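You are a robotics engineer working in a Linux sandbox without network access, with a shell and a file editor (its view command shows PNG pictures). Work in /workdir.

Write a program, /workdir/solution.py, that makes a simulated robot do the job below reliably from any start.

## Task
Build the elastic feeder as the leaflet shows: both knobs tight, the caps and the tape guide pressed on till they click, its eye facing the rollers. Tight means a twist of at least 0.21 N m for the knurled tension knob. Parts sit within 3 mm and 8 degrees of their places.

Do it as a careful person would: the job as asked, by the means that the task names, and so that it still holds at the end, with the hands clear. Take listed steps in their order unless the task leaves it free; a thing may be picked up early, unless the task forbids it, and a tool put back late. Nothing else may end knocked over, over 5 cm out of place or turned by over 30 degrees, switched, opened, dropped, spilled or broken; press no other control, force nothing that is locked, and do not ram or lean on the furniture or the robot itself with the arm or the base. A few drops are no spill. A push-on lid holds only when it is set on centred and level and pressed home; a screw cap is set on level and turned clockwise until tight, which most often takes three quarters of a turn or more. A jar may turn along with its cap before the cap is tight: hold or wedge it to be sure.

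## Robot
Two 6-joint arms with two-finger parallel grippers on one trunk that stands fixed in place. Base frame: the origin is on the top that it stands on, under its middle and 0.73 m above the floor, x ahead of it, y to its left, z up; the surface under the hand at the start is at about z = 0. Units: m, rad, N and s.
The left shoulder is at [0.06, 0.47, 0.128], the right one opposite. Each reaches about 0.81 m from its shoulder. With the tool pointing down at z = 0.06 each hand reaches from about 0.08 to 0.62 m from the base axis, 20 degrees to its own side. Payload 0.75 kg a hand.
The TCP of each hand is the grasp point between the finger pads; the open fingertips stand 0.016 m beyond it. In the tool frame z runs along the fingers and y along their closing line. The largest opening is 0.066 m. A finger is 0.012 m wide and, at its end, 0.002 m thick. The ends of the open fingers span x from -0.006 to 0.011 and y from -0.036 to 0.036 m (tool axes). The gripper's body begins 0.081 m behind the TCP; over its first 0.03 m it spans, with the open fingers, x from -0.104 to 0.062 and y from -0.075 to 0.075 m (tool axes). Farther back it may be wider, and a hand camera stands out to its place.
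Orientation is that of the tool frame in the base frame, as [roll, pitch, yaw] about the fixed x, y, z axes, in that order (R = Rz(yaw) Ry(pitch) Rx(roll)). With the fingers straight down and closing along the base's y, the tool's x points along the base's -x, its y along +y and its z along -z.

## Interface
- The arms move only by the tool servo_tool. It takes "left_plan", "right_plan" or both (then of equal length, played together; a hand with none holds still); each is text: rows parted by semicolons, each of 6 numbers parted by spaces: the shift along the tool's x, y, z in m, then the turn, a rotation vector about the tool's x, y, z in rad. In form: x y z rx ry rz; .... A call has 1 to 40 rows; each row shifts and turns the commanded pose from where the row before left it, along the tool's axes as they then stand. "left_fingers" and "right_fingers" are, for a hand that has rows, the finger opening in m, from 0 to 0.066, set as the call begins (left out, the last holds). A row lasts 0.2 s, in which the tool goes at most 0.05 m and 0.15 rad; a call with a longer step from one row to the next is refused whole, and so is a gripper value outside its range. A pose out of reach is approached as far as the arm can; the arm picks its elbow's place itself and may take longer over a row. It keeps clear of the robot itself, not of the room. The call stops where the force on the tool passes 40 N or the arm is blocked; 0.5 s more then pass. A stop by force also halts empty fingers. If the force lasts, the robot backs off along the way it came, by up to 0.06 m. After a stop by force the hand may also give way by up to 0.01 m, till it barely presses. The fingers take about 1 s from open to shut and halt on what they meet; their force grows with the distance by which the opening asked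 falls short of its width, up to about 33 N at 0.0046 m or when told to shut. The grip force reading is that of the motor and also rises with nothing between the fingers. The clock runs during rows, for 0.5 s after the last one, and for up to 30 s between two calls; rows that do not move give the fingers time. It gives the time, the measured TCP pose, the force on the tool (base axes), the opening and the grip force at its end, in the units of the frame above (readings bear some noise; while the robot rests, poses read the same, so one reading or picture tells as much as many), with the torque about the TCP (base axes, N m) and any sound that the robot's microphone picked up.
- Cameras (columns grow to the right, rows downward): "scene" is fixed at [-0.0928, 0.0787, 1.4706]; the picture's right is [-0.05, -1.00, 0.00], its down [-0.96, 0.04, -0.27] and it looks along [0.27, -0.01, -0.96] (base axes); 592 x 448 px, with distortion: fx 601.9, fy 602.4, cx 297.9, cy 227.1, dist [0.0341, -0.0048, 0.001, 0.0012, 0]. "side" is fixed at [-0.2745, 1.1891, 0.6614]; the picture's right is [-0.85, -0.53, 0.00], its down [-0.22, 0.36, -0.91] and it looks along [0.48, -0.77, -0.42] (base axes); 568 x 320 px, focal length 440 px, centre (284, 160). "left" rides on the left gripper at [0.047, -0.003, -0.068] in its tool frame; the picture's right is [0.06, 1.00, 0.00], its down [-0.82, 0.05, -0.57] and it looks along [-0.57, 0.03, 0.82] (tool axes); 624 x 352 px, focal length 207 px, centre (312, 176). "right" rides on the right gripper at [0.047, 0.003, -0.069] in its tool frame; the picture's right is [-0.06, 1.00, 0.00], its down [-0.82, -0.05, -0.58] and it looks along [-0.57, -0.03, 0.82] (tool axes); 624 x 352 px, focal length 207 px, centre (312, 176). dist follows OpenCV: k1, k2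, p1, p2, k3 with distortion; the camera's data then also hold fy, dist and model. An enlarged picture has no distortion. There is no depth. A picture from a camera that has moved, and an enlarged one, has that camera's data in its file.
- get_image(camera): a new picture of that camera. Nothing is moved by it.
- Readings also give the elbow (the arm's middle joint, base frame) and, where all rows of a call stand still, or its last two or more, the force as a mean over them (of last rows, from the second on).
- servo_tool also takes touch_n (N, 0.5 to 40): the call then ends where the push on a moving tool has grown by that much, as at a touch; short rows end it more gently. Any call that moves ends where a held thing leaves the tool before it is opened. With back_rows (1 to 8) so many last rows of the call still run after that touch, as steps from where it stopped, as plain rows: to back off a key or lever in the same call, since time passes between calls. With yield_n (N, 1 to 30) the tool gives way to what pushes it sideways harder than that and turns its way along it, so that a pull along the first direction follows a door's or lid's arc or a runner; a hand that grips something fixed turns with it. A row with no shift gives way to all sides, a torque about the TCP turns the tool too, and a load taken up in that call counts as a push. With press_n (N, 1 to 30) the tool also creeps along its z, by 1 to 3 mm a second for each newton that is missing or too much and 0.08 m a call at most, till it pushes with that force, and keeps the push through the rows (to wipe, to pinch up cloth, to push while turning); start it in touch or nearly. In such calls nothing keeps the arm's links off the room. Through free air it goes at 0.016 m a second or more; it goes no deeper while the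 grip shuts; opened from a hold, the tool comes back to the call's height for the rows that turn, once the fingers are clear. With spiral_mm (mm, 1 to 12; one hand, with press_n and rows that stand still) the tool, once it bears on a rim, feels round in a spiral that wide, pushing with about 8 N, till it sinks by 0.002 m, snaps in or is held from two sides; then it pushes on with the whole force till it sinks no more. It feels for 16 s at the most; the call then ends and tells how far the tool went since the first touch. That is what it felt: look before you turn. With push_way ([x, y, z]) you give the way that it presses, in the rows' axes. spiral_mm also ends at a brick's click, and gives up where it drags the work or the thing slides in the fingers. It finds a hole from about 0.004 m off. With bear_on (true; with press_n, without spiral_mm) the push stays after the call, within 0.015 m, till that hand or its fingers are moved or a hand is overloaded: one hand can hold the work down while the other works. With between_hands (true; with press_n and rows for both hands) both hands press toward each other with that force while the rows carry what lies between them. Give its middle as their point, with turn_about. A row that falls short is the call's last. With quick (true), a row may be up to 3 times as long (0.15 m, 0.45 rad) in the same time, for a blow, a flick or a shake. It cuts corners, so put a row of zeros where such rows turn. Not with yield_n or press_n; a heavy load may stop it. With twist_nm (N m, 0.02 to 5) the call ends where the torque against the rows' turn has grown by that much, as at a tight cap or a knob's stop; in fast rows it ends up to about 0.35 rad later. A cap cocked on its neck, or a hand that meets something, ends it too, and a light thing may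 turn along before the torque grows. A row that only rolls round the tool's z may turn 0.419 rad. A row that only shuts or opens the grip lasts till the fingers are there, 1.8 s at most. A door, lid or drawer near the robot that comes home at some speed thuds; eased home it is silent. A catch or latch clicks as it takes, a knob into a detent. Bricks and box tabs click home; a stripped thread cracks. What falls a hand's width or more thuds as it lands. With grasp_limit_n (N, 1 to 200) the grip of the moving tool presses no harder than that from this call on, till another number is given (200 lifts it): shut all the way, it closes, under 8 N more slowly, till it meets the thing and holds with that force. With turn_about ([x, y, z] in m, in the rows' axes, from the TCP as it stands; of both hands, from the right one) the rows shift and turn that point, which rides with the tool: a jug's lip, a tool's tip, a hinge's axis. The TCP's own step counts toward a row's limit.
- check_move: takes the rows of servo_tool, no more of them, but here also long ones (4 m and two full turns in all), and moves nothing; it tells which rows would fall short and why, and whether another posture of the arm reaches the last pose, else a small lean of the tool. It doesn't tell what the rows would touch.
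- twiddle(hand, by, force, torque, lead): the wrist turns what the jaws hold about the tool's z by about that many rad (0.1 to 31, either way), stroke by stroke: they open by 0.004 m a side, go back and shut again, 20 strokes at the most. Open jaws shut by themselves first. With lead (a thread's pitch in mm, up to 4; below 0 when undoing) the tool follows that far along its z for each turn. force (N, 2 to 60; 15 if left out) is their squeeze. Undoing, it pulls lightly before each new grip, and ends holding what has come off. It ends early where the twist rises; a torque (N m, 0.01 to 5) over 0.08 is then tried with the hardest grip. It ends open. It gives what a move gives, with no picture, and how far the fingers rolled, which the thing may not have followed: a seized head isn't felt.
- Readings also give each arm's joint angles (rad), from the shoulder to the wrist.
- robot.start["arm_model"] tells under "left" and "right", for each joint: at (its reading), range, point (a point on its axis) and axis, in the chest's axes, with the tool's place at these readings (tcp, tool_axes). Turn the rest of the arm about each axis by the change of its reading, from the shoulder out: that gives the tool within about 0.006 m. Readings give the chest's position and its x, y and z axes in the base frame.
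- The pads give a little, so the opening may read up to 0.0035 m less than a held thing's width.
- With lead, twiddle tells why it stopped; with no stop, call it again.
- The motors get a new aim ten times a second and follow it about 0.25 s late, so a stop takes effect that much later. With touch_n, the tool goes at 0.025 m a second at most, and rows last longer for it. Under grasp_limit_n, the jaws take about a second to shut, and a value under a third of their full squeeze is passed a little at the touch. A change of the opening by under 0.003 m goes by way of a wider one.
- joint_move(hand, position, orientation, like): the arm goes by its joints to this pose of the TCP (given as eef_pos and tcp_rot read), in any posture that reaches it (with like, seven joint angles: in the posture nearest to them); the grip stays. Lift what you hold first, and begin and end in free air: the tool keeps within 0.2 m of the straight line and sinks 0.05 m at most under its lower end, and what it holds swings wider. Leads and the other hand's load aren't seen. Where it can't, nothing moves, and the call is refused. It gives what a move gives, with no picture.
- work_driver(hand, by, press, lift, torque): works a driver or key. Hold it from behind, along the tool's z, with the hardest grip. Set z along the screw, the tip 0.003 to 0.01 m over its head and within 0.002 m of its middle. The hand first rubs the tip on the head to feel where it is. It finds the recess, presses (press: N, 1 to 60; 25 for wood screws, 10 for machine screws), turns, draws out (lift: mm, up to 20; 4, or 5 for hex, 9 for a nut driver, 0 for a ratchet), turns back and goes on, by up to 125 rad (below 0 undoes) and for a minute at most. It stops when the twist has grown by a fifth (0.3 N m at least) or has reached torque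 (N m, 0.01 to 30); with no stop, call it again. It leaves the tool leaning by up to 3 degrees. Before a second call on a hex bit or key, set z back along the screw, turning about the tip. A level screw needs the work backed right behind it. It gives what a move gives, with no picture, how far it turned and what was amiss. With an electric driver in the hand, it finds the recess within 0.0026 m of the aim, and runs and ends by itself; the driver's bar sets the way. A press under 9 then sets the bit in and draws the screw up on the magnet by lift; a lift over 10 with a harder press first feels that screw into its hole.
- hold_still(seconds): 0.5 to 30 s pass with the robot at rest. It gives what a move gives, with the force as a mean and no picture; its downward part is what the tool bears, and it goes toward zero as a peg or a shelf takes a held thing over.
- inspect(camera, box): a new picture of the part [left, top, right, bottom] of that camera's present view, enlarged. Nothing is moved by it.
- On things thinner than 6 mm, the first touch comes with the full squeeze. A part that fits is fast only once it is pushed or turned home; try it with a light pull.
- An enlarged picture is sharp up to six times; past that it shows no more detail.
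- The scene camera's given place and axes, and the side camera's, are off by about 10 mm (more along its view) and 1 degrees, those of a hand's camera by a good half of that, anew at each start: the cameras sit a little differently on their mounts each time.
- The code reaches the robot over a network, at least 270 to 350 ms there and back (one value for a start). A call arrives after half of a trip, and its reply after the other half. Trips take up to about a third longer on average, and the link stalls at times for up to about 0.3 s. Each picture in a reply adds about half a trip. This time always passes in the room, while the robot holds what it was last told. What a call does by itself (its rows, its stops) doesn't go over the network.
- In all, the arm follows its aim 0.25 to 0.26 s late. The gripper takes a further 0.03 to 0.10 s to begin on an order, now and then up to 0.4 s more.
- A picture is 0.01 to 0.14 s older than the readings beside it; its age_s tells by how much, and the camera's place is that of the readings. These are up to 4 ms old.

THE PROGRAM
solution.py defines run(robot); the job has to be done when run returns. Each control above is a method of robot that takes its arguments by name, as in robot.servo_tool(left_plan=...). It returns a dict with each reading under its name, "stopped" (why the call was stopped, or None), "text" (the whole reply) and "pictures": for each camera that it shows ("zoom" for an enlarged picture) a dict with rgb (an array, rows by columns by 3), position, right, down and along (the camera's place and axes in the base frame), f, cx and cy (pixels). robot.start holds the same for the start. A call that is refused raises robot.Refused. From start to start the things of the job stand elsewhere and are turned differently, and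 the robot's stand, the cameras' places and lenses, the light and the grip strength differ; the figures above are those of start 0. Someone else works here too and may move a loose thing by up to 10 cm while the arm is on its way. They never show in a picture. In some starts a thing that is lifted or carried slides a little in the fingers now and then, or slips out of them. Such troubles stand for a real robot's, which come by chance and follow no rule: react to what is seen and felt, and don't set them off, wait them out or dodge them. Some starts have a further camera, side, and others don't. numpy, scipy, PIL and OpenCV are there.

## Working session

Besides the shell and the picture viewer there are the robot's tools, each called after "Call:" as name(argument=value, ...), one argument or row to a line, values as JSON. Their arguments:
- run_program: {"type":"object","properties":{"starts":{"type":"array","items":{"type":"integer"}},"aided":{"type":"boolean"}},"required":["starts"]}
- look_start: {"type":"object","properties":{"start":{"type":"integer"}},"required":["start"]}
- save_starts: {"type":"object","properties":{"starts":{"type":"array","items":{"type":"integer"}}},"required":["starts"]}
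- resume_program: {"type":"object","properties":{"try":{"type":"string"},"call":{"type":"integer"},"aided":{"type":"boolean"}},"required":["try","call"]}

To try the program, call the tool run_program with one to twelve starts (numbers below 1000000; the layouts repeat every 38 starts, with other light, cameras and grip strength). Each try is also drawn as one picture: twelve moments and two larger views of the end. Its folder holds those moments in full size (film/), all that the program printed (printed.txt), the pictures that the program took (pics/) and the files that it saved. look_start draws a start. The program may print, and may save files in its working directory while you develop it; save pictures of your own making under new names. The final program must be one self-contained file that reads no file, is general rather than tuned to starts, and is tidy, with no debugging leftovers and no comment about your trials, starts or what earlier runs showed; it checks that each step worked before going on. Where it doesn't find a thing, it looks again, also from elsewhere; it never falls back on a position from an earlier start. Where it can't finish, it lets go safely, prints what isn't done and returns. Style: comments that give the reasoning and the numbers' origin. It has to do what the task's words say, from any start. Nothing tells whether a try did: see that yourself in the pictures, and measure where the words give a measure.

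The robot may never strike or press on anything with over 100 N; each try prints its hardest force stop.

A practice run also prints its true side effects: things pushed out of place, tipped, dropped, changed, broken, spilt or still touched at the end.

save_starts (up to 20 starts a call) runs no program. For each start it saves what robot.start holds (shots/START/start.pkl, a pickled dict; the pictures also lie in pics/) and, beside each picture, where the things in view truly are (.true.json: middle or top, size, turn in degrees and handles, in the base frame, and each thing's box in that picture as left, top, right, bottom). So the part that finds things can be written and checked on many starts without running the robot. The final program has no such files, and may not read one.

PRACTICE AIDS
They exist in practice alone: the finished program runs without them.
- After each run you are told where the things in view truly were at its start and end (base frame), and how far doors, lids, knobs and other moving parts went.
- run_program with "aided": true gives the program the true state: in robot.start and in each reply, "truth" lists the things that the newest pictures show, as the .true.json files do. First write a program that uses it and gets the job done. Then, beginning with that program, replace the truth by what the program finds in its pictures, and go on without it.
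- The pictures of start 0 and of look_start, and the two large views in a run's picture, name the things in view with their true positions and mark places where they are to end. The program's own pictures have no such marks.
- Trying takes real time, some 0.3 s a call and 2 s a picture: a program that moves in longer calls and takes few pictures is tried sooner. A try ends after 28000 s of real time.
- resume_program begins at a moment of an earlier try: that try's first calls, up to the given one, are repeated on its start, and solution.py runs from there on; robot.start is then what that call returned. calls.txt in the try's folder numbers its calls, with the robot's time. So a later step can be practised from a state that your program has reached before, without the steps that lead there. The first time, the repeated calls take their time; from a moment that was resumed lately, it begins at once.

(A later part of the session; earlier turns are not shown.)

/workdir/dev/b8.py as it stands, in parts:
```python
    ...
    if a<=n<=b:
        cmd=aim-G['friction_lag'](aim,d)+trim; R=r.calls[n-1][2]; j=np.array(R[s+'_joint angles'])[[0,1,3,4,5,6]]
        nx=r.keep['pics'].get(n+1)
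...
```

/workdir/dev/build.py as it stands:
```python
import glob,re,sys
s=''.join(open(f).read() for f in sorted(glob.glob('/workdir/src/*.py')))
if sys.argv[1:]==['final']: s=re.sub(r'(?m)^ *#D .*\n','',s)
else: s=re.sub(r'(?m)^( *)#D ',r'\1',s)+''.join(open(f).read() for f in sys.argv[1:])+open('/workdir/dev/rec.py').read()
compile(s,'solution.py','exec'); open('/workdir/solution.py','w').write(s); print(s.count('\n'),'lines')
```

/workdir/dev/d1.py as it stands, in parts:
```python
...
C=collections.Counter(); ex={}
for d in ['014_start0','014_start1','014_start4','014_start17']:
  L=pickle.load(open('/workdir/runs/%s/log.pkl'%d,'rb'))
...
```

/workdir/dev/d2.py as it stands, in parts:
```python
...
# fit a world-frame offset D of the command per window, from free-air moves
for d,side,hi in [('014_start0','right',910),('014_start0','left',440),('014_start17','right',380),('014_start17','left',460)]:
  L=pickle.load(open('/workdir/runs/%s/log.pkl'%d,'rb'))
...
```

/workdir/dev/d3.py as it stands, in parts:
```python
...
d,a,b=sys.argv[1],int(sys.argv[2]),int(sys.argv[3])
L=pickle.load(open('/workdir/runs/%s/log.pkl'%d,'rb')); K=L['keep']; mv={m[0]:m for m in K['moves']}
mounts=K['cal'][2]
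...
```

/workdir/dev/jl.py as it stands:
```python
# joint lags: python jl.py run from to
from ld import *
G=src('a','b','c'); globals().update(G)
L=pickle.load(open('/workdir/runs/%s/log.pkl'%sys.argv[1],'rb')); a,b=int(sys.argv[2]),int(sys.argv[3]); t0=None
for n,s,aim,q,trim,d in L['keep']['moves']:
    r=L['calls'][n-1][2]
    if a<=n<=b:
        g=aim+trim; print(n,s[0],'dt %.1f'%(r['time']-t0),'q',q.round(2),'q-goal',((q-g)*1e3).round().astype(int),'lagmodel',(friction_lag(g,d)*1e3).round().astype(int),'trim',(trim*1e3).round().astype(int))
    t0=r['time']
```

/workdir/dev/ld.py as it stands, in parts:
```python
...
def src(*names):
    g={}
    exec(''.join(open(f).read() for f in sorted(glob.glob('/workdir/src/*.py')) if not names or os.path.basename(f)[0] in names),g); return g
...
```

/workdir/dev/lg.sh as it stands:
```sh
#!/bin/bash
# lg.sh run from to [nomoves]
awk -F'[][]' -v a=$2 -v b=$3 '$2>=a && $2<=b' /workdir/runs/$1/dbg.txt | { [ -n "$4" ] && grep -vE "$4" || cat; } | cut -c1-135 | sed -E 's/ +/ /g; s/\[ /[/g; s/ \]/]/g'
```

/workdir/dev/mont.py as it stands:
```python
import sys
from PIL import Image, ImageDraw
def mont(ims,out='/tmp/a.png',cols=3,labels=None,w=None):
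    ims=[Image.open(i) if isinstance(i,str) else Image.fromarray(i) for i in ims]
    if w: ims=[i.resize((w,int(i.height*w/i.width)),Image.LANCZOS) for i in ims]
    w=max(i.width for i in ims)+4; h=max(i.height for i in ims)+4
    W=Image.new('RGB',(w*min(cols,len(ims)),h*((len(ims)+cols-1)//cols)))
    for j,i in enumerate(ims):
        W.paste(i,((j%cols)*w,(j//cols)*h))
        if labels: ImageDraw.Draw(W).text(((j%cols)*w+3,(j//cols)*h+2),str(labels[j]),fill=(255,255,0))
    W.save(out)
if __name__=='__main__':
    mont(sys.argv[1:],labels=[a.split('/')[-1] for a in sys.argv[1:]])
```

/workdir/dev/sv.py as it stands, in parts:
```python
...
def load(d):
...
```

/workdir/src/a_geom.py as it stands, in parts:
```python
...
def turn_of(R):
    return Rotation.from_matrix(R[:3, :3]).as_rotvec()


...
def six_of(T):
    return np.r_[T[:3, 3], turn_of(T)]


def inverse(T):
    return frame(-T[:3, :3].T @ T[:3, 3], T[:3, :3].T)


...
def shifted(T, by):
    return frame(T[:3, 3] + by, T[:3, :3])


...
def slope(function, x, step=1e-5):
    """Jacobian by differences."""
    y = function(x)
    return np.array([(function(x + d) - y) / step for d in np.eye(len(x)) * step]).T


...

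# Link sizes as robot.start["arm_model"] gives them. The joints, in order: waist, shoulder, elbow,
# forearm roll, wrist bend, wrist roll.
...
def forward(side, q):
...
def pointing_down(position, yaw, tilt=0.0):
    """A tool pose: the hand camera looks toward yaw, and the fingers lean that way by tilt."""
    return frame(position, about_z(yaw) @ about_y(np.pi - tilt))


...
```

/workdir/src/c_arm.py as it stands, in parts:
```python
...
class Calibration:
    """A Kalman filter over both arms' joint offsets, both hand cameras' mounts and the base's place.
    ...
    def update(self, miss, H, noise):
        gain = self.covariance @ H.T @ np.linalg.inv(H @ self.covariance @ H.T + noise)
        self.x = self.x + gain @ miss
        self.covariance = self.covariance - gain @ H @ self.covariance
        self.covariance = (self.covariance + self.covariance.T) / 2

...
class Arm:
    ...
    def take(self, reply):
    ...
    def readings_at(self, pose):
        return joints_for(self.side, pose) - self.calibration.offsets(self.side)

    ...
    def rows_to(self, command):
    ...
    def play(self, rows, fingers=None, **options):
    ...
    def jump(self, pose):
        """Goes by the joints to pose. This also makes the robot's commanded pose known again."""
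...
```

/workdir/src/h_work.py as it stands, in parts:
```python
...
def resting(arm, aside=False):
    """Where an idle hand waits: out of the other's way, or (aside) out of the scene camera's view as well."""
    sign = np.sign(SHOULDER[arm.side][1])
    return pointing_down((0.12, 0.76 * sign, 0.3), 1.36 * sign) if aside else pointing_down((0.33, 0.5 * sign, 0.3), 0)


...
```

```bash
cd /workdir/dev && cat > d4.py <<'EOF'
from ld import *
G=src('a','b','c'); globals().update(G)
for d in ['014_start0','014_start4','014_start17']:
  L=pickle.load(open('/workdir/runs/%s/log.pkl'%d,'rb')); K=L['keep']; mv={m[0]:m for m in K['moves']}
  for side in ('left','right'):
    A=[];B=[];J=[];P=[]
    sg=np.array([-1,1,1,-1,1,-1]) if side=='left' else 1
    for n,m in mv.items():
        if m[1]==side and n+1 in K['pics'] and K['pics'][n+1][1]==side:
            plan=L['calls'][n-1][1][side+'_plan']; still=set(plan)<=set('0. ;-')
            j=np.delete(L['calls'][n-1][2][side+'_joint angles'],2)*sg
            (A if still else B).append((K['pics'][n+1][2]-j)*1e3)
            J.append((j-m[3])*1e3); P.append(six_of(inverse(forward(side,j))@forward(side,m[3]))*1e3)
    f=lambda A:(np.median(A,0).round(1),(np.subtract(*np.percentile(A,[84,16],axis=0))/2).round(1))
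    print(d,side,'pic-joints still',*f(A),'| moved',*f(B),'\n    joints-IK',*f(J),'pose',*f(P))
am=L['start']['arm_model']; print(am['left']); print(am['right']['tcp'] if 'tcp' in am['right'] else '')
EOF
python d4.py | cut -c1-1500
```

```text
014_start0 left pic-joints still [-1.6 -1.9  3.3  0.3 -2.4 -4. ] [0.8 0.6 1.2 1.3 0.4 1.3] | moved [-1.6 -2.4  2.8  0.4 -2.1 -3.7] [0.8 0.9 1.4 0.9 0.9 1.2] 
    joints-IK [-0.   1.8 -2.2  0.   1.4  0.9] [0.7 0.9 1.2 1.  1.3 1.1] pose [ 0.3 -0.  -0.1 -0.  -0.7 -0.9] [0.3 0.3 0.4 0.9 1.1 1. ]
014_start0 right pic-joints still [-0.1 -1.6  1.8 -0.1  0.1  0.7] [0.6 0.6 0.6 0.6 0.6 0.6] | moved [ 0.  -2.   2.9  0.2 -0.6  0.3] [0.8 1.5 2.2 1.  1.5 1.2] 
    joints-IK [-0.   1.9 -2.3 -0.1  1.1 -0.7] [0.8 1.  1.4 1.1 1.4 1.4] pose [ 0.1 -0.  -0.2 -0.  -0.9  0.9] [0.3 0.4 0.4 0.9 1.  1.1]
014_start4 left pic-joints still [ 0.  -1.9  2.1  0.3 -1.1 -1.2] [0.6 0.9 1.3 0.6 0.8 0.7] | moved [-0.2 -1.7  1.9  0.1 -1.1 -1.5] [0.8 0.8 1.  0.7 0.8 0.8] 
    joints-IK [-0.   1.7 -2.  -0.   1.1  0.9] [0.8 0.9 1.  0.9 1.1 1. ] pose [ 0.3  0.  -0.1  0.1 -1.  -0.9] [0.3 0.3 0.3 0.8 1.2 1.2]
014_start4 right pic-joints still [-0.8 -1.6  2.9 -1.1 -2.5  0.3] [1.1 0.8 1.3 1.1 1.2 1.2] | moved [-0.7 -2.   4.  -0.6 -2.7  0.5] [0.9 1.  1.3 1.2 1.3 1.2] 
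    joints-IK [-0.   1.9 -2.4  0.2  1.2 -1. ] [0.8 0.7 1.2 1.1 1.2 1.1] pose [ 0.2 -0.2 -0.3  0.3 -0.6  0.7] [0.3 0.4 0.3 1.  1.  0.9]
014_start17 left pic-joints still [-1.9 -1.8  1.9  0.3 -0.7 -3.5] [0.6 0.7 0.9 0.7 0.6 1. ] | moved [-1.8 -2.2  2.6  0.3 -1.1 -3.1] [0.9 0.8 1.3 0.6 0.9 1. ] 
    joints-IK [ 0.1  1.9 -2.3 -0.1  1.2  0.7] [0.6 1.1 1.3 1.  1.3 1.2] pose [ 0.3 -0.  -0.2  0.1 -0.8 -0.5] [0.3 0.3 0.4 0.9 1.3 1.2]
014_start17 right pic-joints still [-0.6 -2.   2.1 -0.2 -0.2 -0.1] [0.7 0.8 1.1 0.7 0.9 0.8] | moved [-0.1 -2.2  2.4 -0.1 -0.3 -0.1] [0.9 1.2 1.9 0.6 1.  0.8] 
    joints-IK [ 0.   1.7 -2.3  0.1  1.2 -1.1] [0.7 1.  1.3 0.9 1.3 1.1] pose [ 0.2 -0.1 -0.2  0.  -0.8  1. ] [0.3 0.4 0.4 0.8 1.2 1. ]
{'at': [0.95819, 0.69708, 0.0, 0.41277, -0.00035, 2.045, 0.95679], 'range': [[-3.05433, 3.05433], [-1.81514, 1.22173], [0.0, 0.0], [0.03491, 3.10669], [-3.05433, 3.05433], [-1.8326, 2.19911], [-3.05433, 3.05433]], 'point': [[0.06, 0.47, -0.048], [0.06, 0.47, 0.0], [0.06, 0.47, 0.0], [0.197, 0.2751, 0.1918], [0.3, 0.1285, 0.2808], [0.3515, 0.0553, 0.3253], [0.3507, 0.0564, 0.2205]], 'axis': [[0.0, 0.0, -1.0], [0.8181, 0.575, 0.0], [0.0, 0.0, 0.0], [0.8181, 0.575, 0.0], [-0.515, 0.7327, -0.4448], [0.8181, 0.5751, 0.0003], [0.0074, -0.011, 0.9999]], 'slides': [False, False, False, False, False, False, False], 'tcp': [0.3501, 0.0575, 0.1256], 'tool_axes': [[-1.0, 0.0004, 0.0066], [0.0004, 0.9999, 0.011], [-0.0066, 0.011, -0.9999]]}
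[0.3039, -0.1828, 0.1516]
```

```bash
cd /workdir && cp solution.py dev/solution_014.py && cat > dev/e9.py <<'EOF'

def run(robot):
    cal=Calibration(); arm=Arm(robot,'right',cal); left=Arm(robot,'left',cal); left.jump(resting(left))
    P=pointing_down((0.33,-0.1,0.2),0.9); arm.jump(P); q0=arm.readings_at(P); R=[]; KEEP['R']=R
    def J(r): return np.delete(r['right_joint angles'],2)
    def to(q,tag,rest=0,via=None):
        rows=[] if via is None else arm.rows_to(forward('right',via))
        r=arm.play(rows+arm.rows_to(forward('right',q))+[np.zeros(6)]*rest); R.append((tag,q.copy(),J(r),arm.q.copy(),r['time']))
    def jm(q,tag,like=True):
        T=forward('right',q); arm.command=T
        o=dict(like=np.insert(q,2,0).tolist()) if like else {}
        try: r=arm.take(robot.joint_move(hand='right',position=T[:3,3].tolist(),orientation=Rotation.from_matrix(T[:3,:3]).as_euler('xyz').tolist(),**o)); R.append((tag,q.copy(),J(r),arm.q.copy(),r['time']))
        except robot.Refused: pass
    E=np.eye(6)
    for j in (4,3,0,2,1):
        for k in list(range(0,9))+list(range(8,-9,-1))+list(range(-7,1)): to(q0+E[j]*k*(0.002 if j not in (1,2) else 0.004),'j%d'%j)
    for k in range(20): to(arm.readings_at(shifted(P,-UP*k*0.001)),'z')
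    for k in range(12): to(arm.readings_at(shifted(P,-UP*(0.02+k*0.003))),'z3')
    for k in list(range(0,7))+list(range(6,-7,-1)): jm(q0+E[4]*k*0.002,'jm4')
    for k in range(10): jm(arm.readings_at(shifted(P,-UP*k*0.003)),'jmz')
    for k in list(range(0,7))+list(range(6,-7,-1)): to(q0+E[4]*k*0.002,'via',via=q0+E[4]*k*0.002+E[5]*0.05)
    for z in (0.12,0.08,0.05,0.04):
        jm(arm.readings_at(pointing_down((0.12,-0.22,z+0.03),1.3)),'low')
    jm(q0,'back')
EOF
python dev/build.py dev/e9.py
```

```text
1912 lines
```

Call:
run_program(
  starts=[0],
  aided=true,
)

```text
start 0: the program ran to its end; ended at 279 s after 259 calls; force stops 0; side effects: none; picture: runs/015_start0/film.png
truly, at the start (base frame, m): feeder base middle [0.325, 0.04, 0.052], turned -90.0 degrees; brake pad middle [0.458, -0.072, 0.004], turned 61.0 degrees; spool plate middle [0.439, 0.291, 0.005], turned 11.0 degrees; black elastic spool middle [0.28, 0.525, 0.026], turned -174.0 degrees; spool collar middle [0.484, 0.085, 0.006], turned -25.0 degrees; brake pad middle [0.339, 0.405, 0.004], turned 49.0 degrees; spool plate middle [0.599, 0.422, 0.005], turned -106.0 degrees; white elastic spool middle [0.631, 0.327, 0.026], turned -9.0 degrees; spool collar middle [0.329, 0.237, 0.006], turned -53.0 degrees; small roller middle [0.217, -0.057, 0.015], turned -146.0 degrees; large roller middle [0.464, -0.245, 0.015], turned -86.0 degrees; small roller middle [0.377, -0.317, 0.015], turned -4.0 degrees; roller bridge middle [0.208, -0.329, 0.005], turned 16.0 degrees; knurled tension knob middle [0.255, -0.227, 0.008], turned -74.0 degrees; knurled tension knob middle [0.309, -0.137, 0.008], turned -93.0 degrees; pin cap middle [0.418, -0.178, 0.009],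 turned 156.0 degrees
truly, at the end (base frame, m): feeder base middle [0.325, 0.04, 0.052], turned -90.0 degrees; brake pad middle [0.458, -0.072, 0.004], turned 61.0 degrees; spool plate middle [0.439, 0.291, 0.005], turned 11.0 degrees; black elastic spool middle [0.28, 0.525, 0.026], turned -174.0 degrees; spool collar middle [0.484, 0.085, 0.006], turned -25.0 degrees; brake pad middle [0.339, 0.405, 0.004], turned 49.0 degrees; spool plate middle [0.599, 0.422, 0.005], turned -106.0 degrees; white elastic spool middle [0.631, 0.327, 0.026], turned -9.0 degrees; spool collar middle [0.329, 0.237, 0.006], turned -53.0 degrees; small roller middle [0.217, -0.057, 0.015], turned -146.0 degrees; large roller middle [0.464, -0.245, 0.015], turned -86.0 degrees; small roller middle [0.377, -0.317, 0.015], turned -4.0 degrees; roller bridge middle [0.208, -0.329, 0.005], turned 16.0 degrees; knurled tension knob middle [0.255, -0.227, 0.008], turned -74.0 degrees; knurled tension knob middle [0.309, -0.137, 0.008], turned -93.0 degrees; pin cap middle [0.418, -0.178, 0.009], turned 156.0 degrees
```

```bash
cd /workdir/dev && cat > d5.py <<'EOF'
from ld import *
L=pickle.load(open('/workdir/runs/015_start0/log.pkl','rb')); R=L['keep']['R']; q0=R[0][1]; print(q0.round(2))
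bias=np.array([0,1.85,-2.3,0,1.2,-.9])*1e-3
est=lambda r:((r[2]-bias)+r[3])/2
for tag in ('j4','j3','j0','j2','j1','jm4','via'):
    j=int(tag[1]) if tag[1].isdigit() else 4; A=[r for r in R if r[0]==tag]
    print(tag,'cmd',' '.join('%3.0f'%((r[1]-q0)[j]*1e3) for r in A)); print(tag,'q  ',' '.join('%3.0f'%((r[2]-bias-q0)[j]*1e3) for r in A))
    print('   others range',(np.ptp([est(r)-r[1] for r in A],axis=0)*1e3).round(0),'dt',round(A[-1][4]-A[-2][4],2))
for tag in ('z','z3','jmz','low','back'):
    A=[r for r in R if r[0]==tag]; print(tag,len(A))
    for j in (1,2,4): print('  ',j,' '.join('%3.0f'%((est(r)-r[1])[j]*1e3) for r in A))
EOF
python d5.py; grep REFUSED ../runs/015_start0/dbg.txt | head -5
```

```text
[ 0.94  0.35  1.19 -0.    1.6   0.04]
j4 cmd   0   2   4   6   8  10  12  14  16  16  14  12  10   8   6   4   2   0  -2  -4  -6  -8 -10 -12 -14 -16 -14 -12 -10  -8  -6  -4  -2   0
j4 q     1   1   1   4   4   4  11  11  11  11  11  11  11   8   6   6   6   2   1   1   1   1   1  -5  -6  -6  -6  -6  -6  -6  -8  -8  -8  -8
   others range [ 2.  9.  7.  4. 19.  1.] dt 1.1
j3 cmd   0   2   4   6   8  10  12  14  16  16  14  12  10   8   6   4   2   0  -2  -4  -6  -8 -10 -12 -14 -16 -14 -12 -10  -8  -6  -4  -2   0
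j3 q    -2   2   2   2   2   3   7   9  16  16  16  16   9   9   9   9   9   2   2   2   2  -5  -5  -5  -5 -12 -12 -12 -12 -12 -12 -12   0   0
   others range [ 1.  4.  5. 17. 12.  2.] dt 1.1
j0 cmd   0   2   4   6   8  10  12  14  16  16  14  12  10   8   6   4   2   0  -2  -4  -6  -8 -10 -12 -14 -16 -14 -12 -10  -8  -6  -4  -2   0
j0 q    -1   1   1   2   2   4   8   9  11  11  11  11  11  11  11  11   8   2  -1  -1  -3  -6  -6  -6  -8 -13 -13 -13 -10  -8  -8  -8  -6  -3
   others range [12.  2.  4.  3.  3.  8.] dt 1.2
j2 cmd   0   4   8  12  16  20  24  28  32  32  28  24  20  16  12   8   4   0  -4  -8 -12 -16 -20 -24 -28 -32 -28 -24 -20 -16 -12  -8  -4   0
j2 q     4   4   9  13  18  23  25  26  30  30  30  30  30  28  25  21  11  11   2   2  -1  -5  -8 -21 -21 -22 -22 -24 -22 -21 -17 -12  -8  -1
   others range [ 4.  2. 18.  2.  9.  3.] dt 1.2
j1 cmd   0   4   8  12  16  20  24  28  32  32  28  24  20  16  12   8   4   0  -4  -8 -12 -16 -20 -24 -28 -32 -28 -24 -20 -16 -12  -8  -4   0
j1 q    19  19  19  19  24  24  24  34  34  34  34  34  36  36  36  36  34  34  34  34  32  29  27  22  20   8   8   6   6   6   6   6   6   6
   others range [ 2. 48.  7.  4. 10.  1.] dt 1.1
jm4 cmd   0   2   4   6   8  10  12  12  10   8   6   4   2   0  -2  -4  -6  -8 -10 -12
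jm4 q   -10  -6   2   2   2  11  11  11  11  11  11   9   1   1  -1  -1  -1  -6  -8  -8
   others range [ 0.  2. 16.  3. 16.  1.] dt 1.0
via cmd   0   2   4   6   8  10  12  12  10   8   6   4   2   0  -2  -4  -6  -8 -10 -12
via q    -1   2   2   4  11   8   8   9   9   9   2   2   2   2  -1   1  -5  -6  -8 -18
   others range [ 2.  2.  6.  5. 11.  9.] dt 1.2
z 20
   1   6   6   7   8   9   8   9   9   9   9  10  10  10  11  10  11  11  10  12  11
   2   8   5   2  -1  -1  -0  -0  -2  -2  -3  -4  -0   0  -2  -1   0   2  -0  -3   2
   4  -1   2   2   2   2  -1   1   3   2   2   3   2  -0   1  -1  -1   0   2   2  -1
z3 12
   1  11  11  11  11  10  10   9   8   7   6   6   5
   2   1  -0  -1  -3  -1  -2  -2  -0   1  -0   1  -1
   4   1   0   1   3   1   0   2   1  -1   1   1   2
jmz 10
   1  15  15  16  16  16  16  17  16  16  15
   2   6  -3  -4  -2  -5  -6  -2  -5  -5  -5
   4  -2   5   4   3   6   5   3   6   5   4
low 4
   1  27   0  -1  -0
   2  -5  -6  -4  -5
   4   6   8   7   5
back 1
   1   2
   2  18
   4  -5
```

```bash
cd /workdir/dev && cat >> d5.py <<'EOF'
print()
for tag in ('j4','j3','j0','jm4'):
    A=[r for r in R if r[0]==tag]; j0=int(tag[-1])
    print(tag,'cmd',' '.join('%3.0f'%((r[1]-q0)[j0]*1e3) for r in A))
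    for j in range(6): print('     ',j,' '.join('%3.0f'%((est(r)-q0)[j]*1e3) for r in A))
EOF
python d5.py | tail -29
```

```text
j4 cmd   0   2   4   6   8  10  12  14  16  16  14  12  10   8   6   4   2   0  -2  -4  -6  -8 -10 -12 -14 -16 -14 -12 -10  -8  -6  -4  -2   0
      0   2   2   2   2   2   2   2   2   2   2   1   1   1   2   1   1   1   1   1   1   1   1   0   1   1   1   1   1   1   0   0   0   1   1
      1   3   5   5   5   5   5   5   6   6   6   7   7   7   8   8   8   8   8   8   8   9   9  10  10  10  11  10  12  12  12  12  12  12  12
      2  -1  -0   0   3   3   3   4   4   4   4   4   4   5   5   5   6   6   5   6   6   6   5   5   4   4   3   3   3   3   3   4   4   5   6
      3  -3  -3  -3  -3  -3  -3  -3  -3  -3  -3  -2  -2  -2  -2  -2  -2  -2  -1  -1  -1  -0  -0   1  -2  -2  -2  -2  -2  -2  -1  -1  -1  -1  -1
      4   1   1   1   4   4   4  11  12  12  11  12  11  11   8   6   6   6   2   1   1   0   0   0  -6  -6  -6  -6  -6  -7  -6  -8  -8  -9  -9
      5   4   4   4   5   5   5   4   4   4   4   4   4   4   5   5   5   4   4   4   4   4   4   4   4   4   4   4   4   4   4   4   4   4   4
j3 cmd   0   2   4   6   8  10  12  14  16  16  14  12  10   8   6   4   2   0  -2  -4  -6  -8 -10 -12 -14 -16 -14 -12 -10  -8  -6  -4  -2   0
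      0   1   0   0   0   0   1   1   1   1   1   1   1   1   1   1   1   1   1   0   1   1   0   0   0   0   0   0   0   0   0   0   0   0  -0
      1  12  12  12  12  12  12  13  12  13  13  13  13  13  13  13  14  14  14  14  14  15  15  15  15  15  15  15  15  15  15  16  16  15  15
      2   7   6   7   7   7   7   7   8   7   7   7   7   6   6   6   6   5   5   5   5   5   5   4   4   4   5   4   3   3   3   2   2   3   4
      3  -2   2   2   2   2   3   7   8  15  15  15  15   9   8   8   8   8   2   2   1   1  -4  -5  -5  -5 -12 -12 -12 -12 -12 -12 -12  -0   0
      4  -9  -1   2   2   2   2  -5  -6  -2  -2  -3  -3  -1  -1  -1  -1  -1  -0   1   1   1   1   1   1   1   1   1   3   2   2   3   3   2   2
      5   4   4   4   4   4   4   4   5   4   4   4   4   4   4   4   4   4   4   4   5   4   3   2   2   2   3   3   3   3   3   3   3   3   3
j0 cmd   0   2   4   6   8  10  12  14  16  16  14  12  10   8   6   4   2   0  -2  -4  -6  -8 -10 -12 -14 -16 -14 -12 -10  -8  -6  -4  -2   0
      0  -1   0   0   2   2   4   7   8  11  11  11  11  11  11  11  10   7   1  -1  -1  -4  -6  -6  -6  -9 -13 -13 -13 -10  -9  -8  -8  -6  -4
      1  15  15  15  15  15  15  16  16  16  16  17  17  17  17  17  17  17  17  17  17  17  17  17  17  17  16  16  16  17  17  17  17  17  17
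      2   4   5   6   6   5   4   5   4   5   5   4   4   4   4   5   4   5   6   4   5   5   4   5   7   6   8   7   7   6   5   6   5   7   6
      3   0   0   1   1   1   1   1   2   2   2   2   2   2   0   0   0   1   1   1   1   1   0  -0  -0  -0   1   1   1  -0  -0  -0   0   0   0
      4   1   1   1   1   1   1   1   1   1   1   1   1   1   1   1   1   0   0   1   1   1   1  -1  -1  -1  -1   0   0   1   1   1   1   1   1
      5   3   3  -2  -2  -2  -1   1  -2  -2  -2  -1  -3  -4   1   1   0  -0  -1  -0  -1  -3  -1  -2  -1  -1  -2   0   0   3   5  -1  -1  -2   1
jm4 cmd   0   2   4   6   8  10  12  12  10   8   6   4   2   0  -2  -4  -6  -8 -10 -12
      0   0   0   1   1   1   0   0   0   0   0   0   0   0   0   0   0   0   1   1   1
      1  13  13  13  13  13  13  13  13  13  14  13  13  14  15  15  15  15  15  15  15
      2  22  18  11   9   9   9   8   7   7   6   6   6   7   6   7   6   6   7   6   6
      3   0   0   1   1   1   2   2   2   2   2  -0  -1  -1  -1  -1  -1  -1  -1  -1  -0
      4 -10  -6   2   3   2  11  11  12  12  12  10   9  -0   1  -0  -0  -0  -6  -7  -7
      5   2   2   2   2   2   2   2   2   2   2   2   2   2   2   2   2   2   2   2   2
```

```bash
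cd /workdir/dev && cat > d6.py <<'EOF'
from ld import *
G=src('a','b','c'); globals().update(G)
L=pickle.load(open('/workdir/runs/015_start0/log.pkl','rb')); R=L['keep']['R']; q0=R[0][1]
bias=np.array([0,1.85,-2.3,0,1.2,-.9])*1e-3
est=lambda r:((r[2]-bias)+r[3])/2
byt={c[2]['time']:c[2] for c in L['calls'] if isinstance(c[2],dict)}
def jac(q):
    T=forward('right',q); return slope(lambda x:np.r_[forward('right',x)[:3,3],turn_of(forward('right',x)@inverse(T))],q)
def tau(r):
    c=byt[r[4]]; return jac(r[3]).T@np.r_[c['right_force'],c['right_torque']]
if __name__=='__main__':
  for tag in ('j4','j3','j0','j2','j1','jm4'):
    A=[r for r in R if r[0]==tag]; j=int(tag[-1])
    print(tag,'cmd',' '.join('%3.0f'%((r[1]-q0)[j]*1e3) for r in A))
    print('     q',' '.join('%3.0f'%((est(r)-q0)[j]*1e3) for r in A))
    print('  tau*',' '.join('%3.0f'%(tau(r)[j]*(10 if j<3 else 100)) for r in A))
EOF
python d6.py
```

```text
j4 cmd   0   2   4   6   8  10  12  14  16  16  14  12  10   8   6   4   2   0  -2  -4  -6  -8 -10 -12 -14 -16 -14 -12 -10  -8  -6  -4  -2   0
     q   1   1   1   4   4   4  11  12  12  11  12  11  11   8   6   6   6   2   1   1   0   0   0  -6  -6  -6  -6  -6  -7  -6  -8  -8  -9  -9
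  tau*  -3  -8  17   5  -8  24  26   9  21   6  18  -2  42 -11   4  27  41  -7  21  37   5  72  52  31  44  59  51  12  28   3 -46 -44 -37 -14
j3 cmd   0   2   4   6   8  10  12  14  16  16  14  12  10   8   6   4   2   0  -2  -4  -6  -8 -10 -12 -14 -16 -14 -12 -10  -8  -6  -4  -2   0
     q  -2   2   2   2   2   3   7   8  15  15  15  15   9   8   8   8   8   2   2   1   1  -4  -5  -5  -5 -12 -12 -12 -12 -12 -12 -12  -0   0
  tau*   7  10  -4   7  -9  13  -6  14  13   1  10  -1   6   5  -1   1  12   1  -2   0 -17  14   3  12  11  13   5  10 -16   9  -7   5 -11  -9
j0 cmd   0   2   4   6   8  10  12  14  16  16  14  12  10   8   6   4   2   0  -2  -4  -6  -8 -10 -12 -14 -16 -14 -12 -10  -8  -6  -4  -2   0
     q  -1   0   0   2   2   4   7   8  11  11  11  11  11  11  11  10   7   1  -1  -1  -4  -6  -6  -6  -9 -13 -13 -13 -10  -9  -8  -8  -6  -4
  tau*   3  -2  -5  -2  -0  -1  -0  -3   2  -3   2   6  -2   0   0   4  -2   1   1   4   1  -2  -1  -2   1  -1   3  -1   0   5   1  -4  -3  -3
j2 cmd   0   4   8  12  16  20  24  28  32  32  28  24  20  16  12   8   4   0  -4  -8 -12 -16 -20 -24 -28 -32 -28 -24 -20 -16 -12  -8  -4   0
     q   5   4  10  13  18  23  25  26  31  31  32  31  31  29  25  21  11  11   2   3   0  -4  -7 -20 -21 -21 -21 -23 -21 -21 -17 -11  -7  -1
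  tau*   3  -7  -8  -3 -11  -9   4  -9  -3  -3   4  -5   0  10  11   8   5   4   1   8  14  12  11   7   7  12   2  -5   1  -8  -5  -5  -3  -7
j1 cmd   0   4   8  12  16  20  24  28  32  32  28  24  20  16  12   8   4   0  -4  -8 -12 -16 -20 -24 -28 -32 -28 -24 -20 -16 -12  -8  -4   0
     q  18  19  19  18  23  24  24  33  34  34  34  35  36  36  36  35  34  35  34  34  33  30  27  21  20   8   8   6   6   6   6   6   6   6
  tau*  -3   0  -3  -5   2  -3  -8   2  -3  -4   0   1  -3   5   1   5  -0   2   0   3   8   5   5   2   4  -5  -1   1  -3   3  -2  -5  -0  -2
jm4 cmd   0   2   4   6   8  10  12  12  10   8   6   4   2   0  -2  -4  -6  -8 -10 -12
     q -10  -6   2   3   2  11  11  12  12  12  10   9  -0   1  -0  -0  -0  -6  -7  -7
  tau*  64  18  62  49   0  86  69  37  31  56  -5  21  -4 -26  26  24  19 -10 -16  16
```

```bash
cd /workdir && cat > dev/e9.py <<'EOF'

def run(robot):
    cal=Calibration(); arm=Arm(robot,'right',cal); left=Arm(robot,'left',cal); left.jump(resting(left))
    R=[]; KEEP['R']=R; rnd=np.random.default_rng(1)
    def J(r): return np.delete(r['right_joint angles'],2)
    def to(path,tag,rest=0):
        rows=[]
        for q in path: rows+=arm.rows_to(forward('right',q))
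        r=arm.play(rows+[np.zeros(6)]*rest); R.append((tag,q.copy(),J(r),arm.q.copy(),r['time']))
    for name,P in (('A',pointing_down((0.33,-0.05,0.17),1.0)),('B',pointing_down((0.33,0.1,0.17),2.2,0.3))):
        arm.jump(P); q0=arm.readings_at(P); up=arm.readings_at(shifted(P,UP*0.001))-q0; side=np.array([.008,0,0,.015,0,.015])
        for tag,far,n in (('v',up*10,3),('s',up*10+side,3),('f',up*10+side,1),('w',up*14+2*side,3)):
            for k in range(12):
                q=q0+rnd.normal(size=6)*0.003
                to([q+far,q+far]+[q+far*(1-(i+1)/n) for i in range(n)],name+tag)
                if k%2: to([q-up*3*(i+1) for i in range(4)],name+tag+'d')
EOF
python dev/build.py dev/e9.py
```

```text
1904 lines
```

Call:
run_program(
  starts=[0],
  aided=true,
)

```text
start 0: the program ran to its end; ended at 253 s after 147 calls; force stops 0; side effects: none; picture: runs/016_start0/film.png
truly, at the start (base frame, m): feeder base middle [0.325, 0.04, 0.052], turned -90.0 degrees; brake pad middle [0.458, -0.072, 0.004], turned 61.0 degrees; spool plate middle [0.439, 0.291, 0.005], turned 11.0 degrees; black elastic spool middle [0.28, 0.525, 0.026], turned -174.0 degrees; spool collar middle [0.484, 0.085, 0.006], turned -25.0 degrees; brake pad middle [0.339, 0.405, 0.004], turned 49.0 degrees; spool plate middle [0.599, 0.422, 0.005], turned -106.0 degrees; white elastic spool middle [0.631, 0.327, 0.026], turned -9.0 degrees; spool collar middle [0.329, 0.237, 0.006], turned -53.0 degrees; small roller middle [0.217, -0.057, 0.015], turned -146.0 degrees; large roller middle [0.464, -0.245, 0.015], turned -86.0 degrees; small roller middle [0.377, -0.317, 0.015], turned -4.0 degrees; roller bridge middle [0.208, -0.329, 0.005], turned 16.0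 degrees; knurled tension knob middle [0.255, -0.227, 0.008], turned -74.0 degrees; knurled tension knob middle [0.309, -0.137, 0.008], turned -93.0 degrees; pin cap middle [0.418, -0.178, 0.009], turned 156.0 degrees
truly, at the end (base frame, m): feeder base middle [0.325, 0.04, 0.052], turned -90.0 degrees; brake pad middle [0.458, -0.072, 0.004], turned 61.0 degrees; spool plate middle [0.439, 0.291, 0.005], turned 11.0 degrees; black elastic spool middle [0.28, 0.525, 0.026], turned -174.0 degrees; spool collar middle [0.484, 0.085, 0.006], turned -25.0 degrees; brake pad middle [0.339, 0.405, 0.004], turned 49.0 degrees; spool plate middle [0.599, 0.422, 0.005], turned -106.0 degrees; white elastic spool middle [0.631, 0.327, 0.026], turned -9.0 degrees; spool collar middle [0.329, 0.237, 0.006], turned -53.0 degrees; small roller middle [0.217, -0.057, 0.015], turned -146.0 degrees; large roller middle [0.464, -0.245, 0.015], turned -86.0 degrees; small roller middle [0.377, -0.317, 0.015], turned -4.0 degrees; roller bridge middle [0.208, -0.329, 0.005], turned 16.0 degrees; knurled tension knob middle [0.255, -0.227, 0.008], turned -74.0 degrees; knurled tension knob middle [0.309, -0.137, 0.008], turned -93.0 degrees; pin cap middle [0.418, -0.178, 0.009], turned 156.0 degrees
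```

```bash
cd /workdir/dev && cat > d7.py <<'EOF'
from ld import *
G=src('a','b','c'); globals().update(G)
L=pickle.load(open(sorted(glob.glob('/workdir/runs/*/log.pkl'))[-1],'rb')); R=L['keep']['R']
bias=np.array([0,1.85,-2.3,0,1.2,-.9])*1e-3
est=lambda r:((r[2]-bias)+r[3])/2
pos=lambda r:(forward('right',est(r))-forward('right',r[1]))[:3,3]*1e3
for tag in sorted({r[0] for r in R}):
    I=[i for i,r in enumerate(R) if r[0]==tag]
    if tag.endswith('d'): E=np.array([(est(R[i])-R[i][1]-est(R[i-1])+R[i-1][1])*1e3 for i in I]); P=np.array([pos(R[i])-pos(R[i-1]) for i in I])
    else: E=np.array([(est(R[i])-R[i][1])*1e3 for i in I]); P=np.array([pos(R[i]) for i in I])
    print('%-4s'%tag,'q',E.mean(0).round(1),'+-',E.std(0).round(1),'pos',P.mean(0).round(1),'+-',P.std(0).round(2))
EOF
python d7.py
```

```text
Af   q [  3.8  20.3 -11.7   0.4  12.4   3.8] +- [0.9 2.6 5.5 2.1 3.7 2. ] pos [-1.4  1.5 -6.6] +- [0.25 0.44 2.16]
Afd  q [-1.1  3.3 -0.9 -0.3  0.4 -1.3] +- [0.6 0.3 6.4 0.7 4.4 1.1] pos [ 0.5 -0.3 -1.4] +- [0.4  0.37 1.91]
As   q [  2.9  17.4 -12.7   2.6  11.6   2.8] +- [0.8 2.7 3.2 1.8 3.2 2.2] pos [-1.2  1.7 -4.9] +- [0.33 0.23 1.54]
Asd  q [-0.5  3.7 -0.2 -0.3  0.  -0.5] +- [0.6 0.8 2.7 0.6 1.8 0.8] pos [ 0.3 -0.1 -1.8] +- [0.3  0.34 1.  ]
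Av   q [ 0.8 13.2 -3.6  0.6  4.   1.2] +- [1.8 3.2 3.4 2.5 3.  2.3] pos [-0.2  0.6 -5.5] +- [0.74 0.57 1.06]
Avd  q [ 0.   3.1 -1.2  0.2  0.9 -0. ] +- [0.3 0.3 2.8 0.3 2.  0.3] pos [-0.   0.1 -1.2] +- [0.24 0.27 0.84]
Aw   q [  2.7  20.  -12.8   2.8  12.2   5. ] +- [0.9 1.9 3.7 1.9 3.1 1.9] pos [-1.2  1.7 -6.2] +- [0.27 0.18 1.59]
Awd  q [-1.1  3.8  0.9 -0.3 -0.2 -1.1] +- [0.8 0.3 1.9 0.6 1.8 1.1] pos [ 0.5 -0.4 -2.2] +- [0.37 0.23 0.68]
Bf   q [ -2.  -21.2 111.5   0.7 -46.2 -16.9] +- [ 1.2 20.  38.3  2.4 21.4  6.2] pos [ -0.6  -2.  -20.3] +- [0.5  0.65 5.28]
Bfd  q [ -0.5  -8.2 -13.5  -1.5   7.6  -0.4] +- [ 0.6 24.8 49.8  1.9 26.1  7.4] pos [ 0.5 -0.5  8.7] +- [0.47 0.58 1.72]
Bs   q [ -0.6 -13.5  85.9  -0.3 -35.3 -11.4] +- [ 1.3 32.2 39.2  2.  19.7  6.9] pos [ -0.7  -1.2 -17.4] +- [0.54 0.87 9.32]
Bsd  q [-1.3  3.3 -4.1  0.6 -0.5 -1.9] +- [ 1.  20.  34.9  2.  19.   4.2] pos [ 0.7 -0.1 -0.8] +- [0.47 0.28 3.38]
Bv   q [ -0.9  -0.1  54.4  -3.1 -21.6  -6.7] +- [ 2.1 28.4 40.3  2.9 19.7  5.9] pos [  0.4  -1.1 -16.2] +- [1.22 0.9  7.46]
Bvd  q [  0.    5.5 -12.1   2.    8.8   2.1] +- [ 0.1 26.  34.9  2.3 16.5  3.8] pos [-0.6 -0.4  0.3] +- [0.49 0.64 8.56]
Bw   q [ -2.8 -38.6 146.8  -0.3 -66.  -22.3] +- [ 1.3  8.5 13.4  2.2  8.4  3.2] pos [ -0.2  -2.2 -20.5] +- [0.57 0.55 7.6 ]
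Bwd  q [ -0.9  -9.4 -17.3  -0.8  11.9   2.1] +- [ 0.8 10.5 20.8  2.3  8.9  2. ] pos [ 0.4 -1.  10.5] +- [0.81 0.97 5.8 ]
```

```bash
cd /workdir/dev && cat >> d7.py <<'EOF'
print(R[0][1].round(2),R[-1][1].round(2))
print(sum('out of reach' in c[2]['text'] for c in L['calls']))
for i,r in enumerate(R[:76]):
    if not r[0].endswith('d') and i%3==0: print(r[0],((est(r)-r[1])*1e3).round().astype(int),pos(r).round(1), (turn_of(forward('right',est(r))@inverse(forward('right',r[1])))*1e3).round())
EOF
python d7.py | tail -n +17
```

```text
[ 1.    0.52  1.03 -0.    1.61  0.  ] [ 1.04  1.03  0.2   0.28  1.79 -1.08]
0
Av [-1  7  2  2 -1 -5] [ 0.1  0.2 -4.4] [-6.  6.  4.]
Av [ 1 11  2 -4  1  4] [-0.  -0.1 -6.1] [-13.   4.  -3.]
Av [ 2 17 -5 -1  6  1] [-0.4  0.8 -7.3] [-16.  10.   1.]
Av [ 3 17 -9  3 10  2] [-1.3  1.4 -6. ] [-13.  12.   1.]
Av [-1 11 -4  6  3  1] [-0.2  0.8 -4.6] [-6. 10. -2.]
Av [ 3 13 -2  2  2  3] [-1.1  1.4 -5.8] [-10.   8.  -0.]
As [  3  14 -10   5   9   3] [-1.7  1.8 -3.8] [-8. 11. -0.]
As [  3  15 -18   5  16   1] [-1.6  2.  -1.9] [-8. 11.  2.]
As [  4  17 -14   1  12   6] [-1.4  2.1 -4.3] [-12.   9.  -2.]
As [ 2 18 -9  4  9  1] [-1.3  1.6 -6.4] [-13.  13.   1.]
As [  3  23 -15   1  13   1] [-0.8  1.9 -6.8] [-17.  12.   2.]
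As [  4  18 -15   1  14   1] [-1.3  1.8 -4.7] [-14.  10.   2.]
Af [ 4 21 -9  1 14  6] [-1.8  1.  -7.7] [-21.  14.  -2.]
Af [ 6 19 -9 -3 10  4] [-1.6  1.5 -6.5] [-18.   8.   2.]
Af [  4  19 -15  -1  14   3] [-1.3  1.7 -5. ] [-16.  10.   1.]
Af [  3  19 -22   4  20   7] [-1.2  2.  -2.5] [-12.  12.  -4.]
Af [  4  27 -12   0  12   4] [ -1.3   2.  -10.2] [-23.  15.   0.]
Af [  5  20 -13  -2  15   3] [-1.5  1.4 -5.9] [-19.   9.   2.]
Aw [  4  20 -14   3  13   4] [-1.6  1.9 -6. ] [-15.  13.  -0.]
Aw [ 2 22 -4  4  6  7] [-1.5  1.4 -9.7] [-18.  17.  -5.]
Aw [  3  20 -15   3  14   5] [-1.2  1.6 -5.5] [-15.  13.  -2.]
Aw [  2  22 -17   5  15   2] [-1.   1.9 -6.2] [-15.  15.   0.]
Aw [  3  24 -12   2  12   2] [-1.   1.8 -8.5] [-19.  14.   1.]
Aw [  2  19 -12   5  11   7] [-1.3  1.7 -6.1] [-13.  14.  -5.]
Bv [  3 -18  57  -8 -32  -8] [-0.4  1.1 -6.7] [-9. -1.  0.]
Bv [  1 -12  74  -1 -24  -4] [ -1.8  -1.7 -15.2] [-33.  20.  -1.]
```

```bash
cd /workdir && dev/lg.sh 014_start4 84 98 'base'; echo; dev/lg.sh 014_start17 378 392 base; echo; dev/lg.sh 014_start17 459 470 base; cd dev; python jl.py 014_start4 88 96 | cut -c1-120; python - <<'EOF'
from ld import *
G=src('a','b','c'); globals().update(G)
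def jac(s,q):
    T=forward(s,q); return slope(lambda x:np.r_[forward(s,x)[:3,3],turn_of(forward(s,x)@inverse(T))],q)
X=[];Y=[]
for d in ['014_start0','014_start1','014_start17']:
  L=pickle.load(open('/workdir/runs/%s/log.pkl'%d,'rb'))
  for n,s,aim,q,trim,dr in L['keep']['moves']:
    r=L['calls'][n-1][2]
    if n<380 and np.linalg.norm(r[s+'_force'])>12 and not r['stopped']:
        g=aim+trim; X.append(q-g); Y.append(jac(s,q).T@np.r_[r.get(s+'_mean force',r[s+'_force']),r[s+'_torque']])
X=np.array(X);Y=np.array(Y); print(len(X),[(round((X[:,j]@Y[:,j])/(X[:,j]@X[:,j]),1),round(np.corrcoef(X[:,j],Y[:,j])[0,1],2)) for j in range(6)])
EOF
```

```text
[84] on pin small roller [0.1 -0.1 0.8] 0.61
[85] . l 4 [180. -15. 87.] err [-0.3 1. -1.1] F [-0. 0. -2.] w 31.7 
[85] DONE the small roller on the front pin
[85] == the large roller on the middle pin right cost 0.5 direct [0.36 -0.077] tilt 0.00
[86] . l 34 [329. 500. 300.] err [-0.8 -0.2 -0.] F [0. -0. -2.] w 31.7 
[87] . r 26 [372. -128. 20.] err [10.3 -52.3 -67.9] F [-5. -8. 6.] w 47.0 
[89] measure large roller [-0.1 4.7] yaw 0 z 0.8 0.28
[90] . r 7 [373. -126. 20.] err [11.4 -54.8 -32.] F [1. 3. 0.] w 46.9 stopped in row 5 (right hand): the force on the tool passe
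[91] measure large roller [-0.4 1.5] yaw 0 z 0.8 0.24
[92] . r 9 [365. -65. 49.] err [3.9 4.4 26.5] F [-2. -4. 20.] w 45.0 
[93] . r 2 [367. -61. 50.] err [5.8 8. 26.6] F [-0. -1. 5.] w 44.9 stopped in row 2 (right hand): the force on the tool passed i
[93] SETBACK the right arm was stopped: stopped in row 2 (right hand): the force on the tool passed its limit at 42 N (the readings are
[94] . r 5 [368. -62. 50.] err [6.2 7.7 26.8] F [-0. -1. 1.] w 53.1 
[94] == the large roller on the middle pin right cost 0.5 direct [0.36 -0.071] tilt 0.00
[95] . r 9 [363. -68. 99.] err [1.6 1. 10.9] F [1. 1. 1.] w 48.1 
[97] SETBACK the large roller isn't where it was seen
[98] . r 5 [362. -68. 96.] err [1. 0.6 8.5] F [1. 1. 1.] w 56.1 

[378] . r 4 [314. -139. 30.] err [-0. 0.4 4.4] F [-3. -4. 19.] w 15.8 
[379] . r 4 [314. -139. 30.] err [-0.1 0.3 6.5] F [-4. -5. 21.] w 15.8 
[380] . r 3 [314. -139. 30.] err [-0.1 0.4 8.4] F [-5. -7. 24.] w 15.8 
[381] . r 4 [314. -139. 30.] err [-0. 0.4 10.4] F [-7. -9. 28.] w 15.8 
[382] . r 3 [314. -139. 30.] err [-0.1 0.4 12.4] F [-8. -10. 30.] w 15.8 
[383] . r 3 [314. -139. 30.] err [-0.1 0.3 14.4] F [-9. -12. 34.] w 15.8 
[384] . r 3 [314. -139. 30.] err [0. 0.2 16.6] F [-9. -14. 37.] w 15.7 stopped in row 3 (right hand): the force on the tool p
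[384] pressed guide height 0.7 
[385] . r 5 [313. -139. 30.] err [-0.4 0.3 0.3] F [-1. -1. 0.] w 25.7 
[387] on pin guide [0.1 -0.2 2.] 0.61
[388] . r 4 [319. -138. 46.] err [3.3 0.6 9.3] F [1. -0. 1.] w 25.7 
[389] . r 2 [315. -137. 37.] err [-0.5 1.5 0.6] F [0. 0. 1.] w 25.7 
[390] . r 5 [316. -137. 36.] err [0.2 0.9 -0.8] F [1. -2. 3.] w 15.6 
[391] . r 4 [316. -138. 35.] err [0.4 0.5 2.4] F [-2. -5. 15.] w 15.6 snap
[391] pressed guide height 0.4 snap
[392] . r 5 [316. -138. 35.] err [0.3 0.1 2.4] F [0. -0. -0.] w 25.9 

[459] load pad [0.6 0.6 16.4] moved [-0.1 -0. -0.4] [-0.6 1.4 0.] 0.68
[460] offset [0.75 1.08] miss 1.32 over entry -8.4 [0.8 1.3 -0.1]
[461] . l 17 [298. 79. 97.] err [1.5 -0.1 70.7] F [0. 0. -2.] w 30.2 stopped in row 8 (left hand): the force on the tool passed 
[461] pressed pad height 67.7 
[462] . l 5 [298. 79. 98.] err [0.4 0. 0.4] F [0. -1. -1.] w 39.9 
[464] on pin pad [-1.2 -0.3 2.8] 0.68
[465] . l 9 [301. 73. 51.] err [3.2 -5.2 17.2] F [0. -2. 1.] w 39.9 
[466] . l 2 [298. 77. 33.] err [0.2 -1.2 -1.] F [-0. -1. 1.] w 39.9 
[467] . l 5 [298. 78. 33.] err [0.4 -0.7 -1.6] F [-0. 1. 4.] w 29.8 
[468] . l 3 [298. 78. 33.] err [0.5 -0.8 4.2] F [-1. 3. 14.] w 29.8 
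[468] pressed pad height 1.2 
[469] . l 2 [298. 78. 33.] err [0.5 -0.8 0.] F [-0. 2. 8.] w 29.8 
[470] . l 5 [297. 79. 29.] err [-0.5 0.3 -3.7] F [0. -0. 2.] w 39.9 
90 r dt 3.5 q [ 0.84  0.53  1.53 -0.01  1.07  0.55] q-goal [ -89  -71  240   -4 -173  463] lagmodel [-2  5  0  2  2 -4] 
92 r dt 3.5 q [ 0.93  0.59  1.32 -0.01  1.18  0.1 ] q-goal [ -1 -48  -9   0   6  11] lagmodel [-2  5  0 -2  2 -4] trim [
93 r dt 1.5 q [ 0.93  0.59  1.32 -0.    1.15  0.07] q-goal [ -2 -88 -31   3  17  -3] lagmodel [-2  5  0 -2  2  4] trim [
94 r dt 2.1 q [ 0.93  0.59  1.32 -0.    1.15  0.07] q-goal [ 0  0  0 -2  1  1] lagmodel [-2  5  0 -2  2  4] trim [ -2 -4
95 r dt 2.9 q [ 0.93  0.55  1.22 -0.01  1.34 -0.09] q-goal [ -1 -20  -3   0  -2   0] lagmodel [-2  5  0  2  2  4] trim [
52 [(np.float64(75.6), np.float64(0.53)), (np.float64(428.5), np.float64(0.89)), (np.float64(-25.6), np.float64(-0.0)), (np.float64(3.3), np.float64(0.16)), (np.float64(99.6), np.float64(0.78)), (np.float64(4.0), np.float64(0.38))]
```

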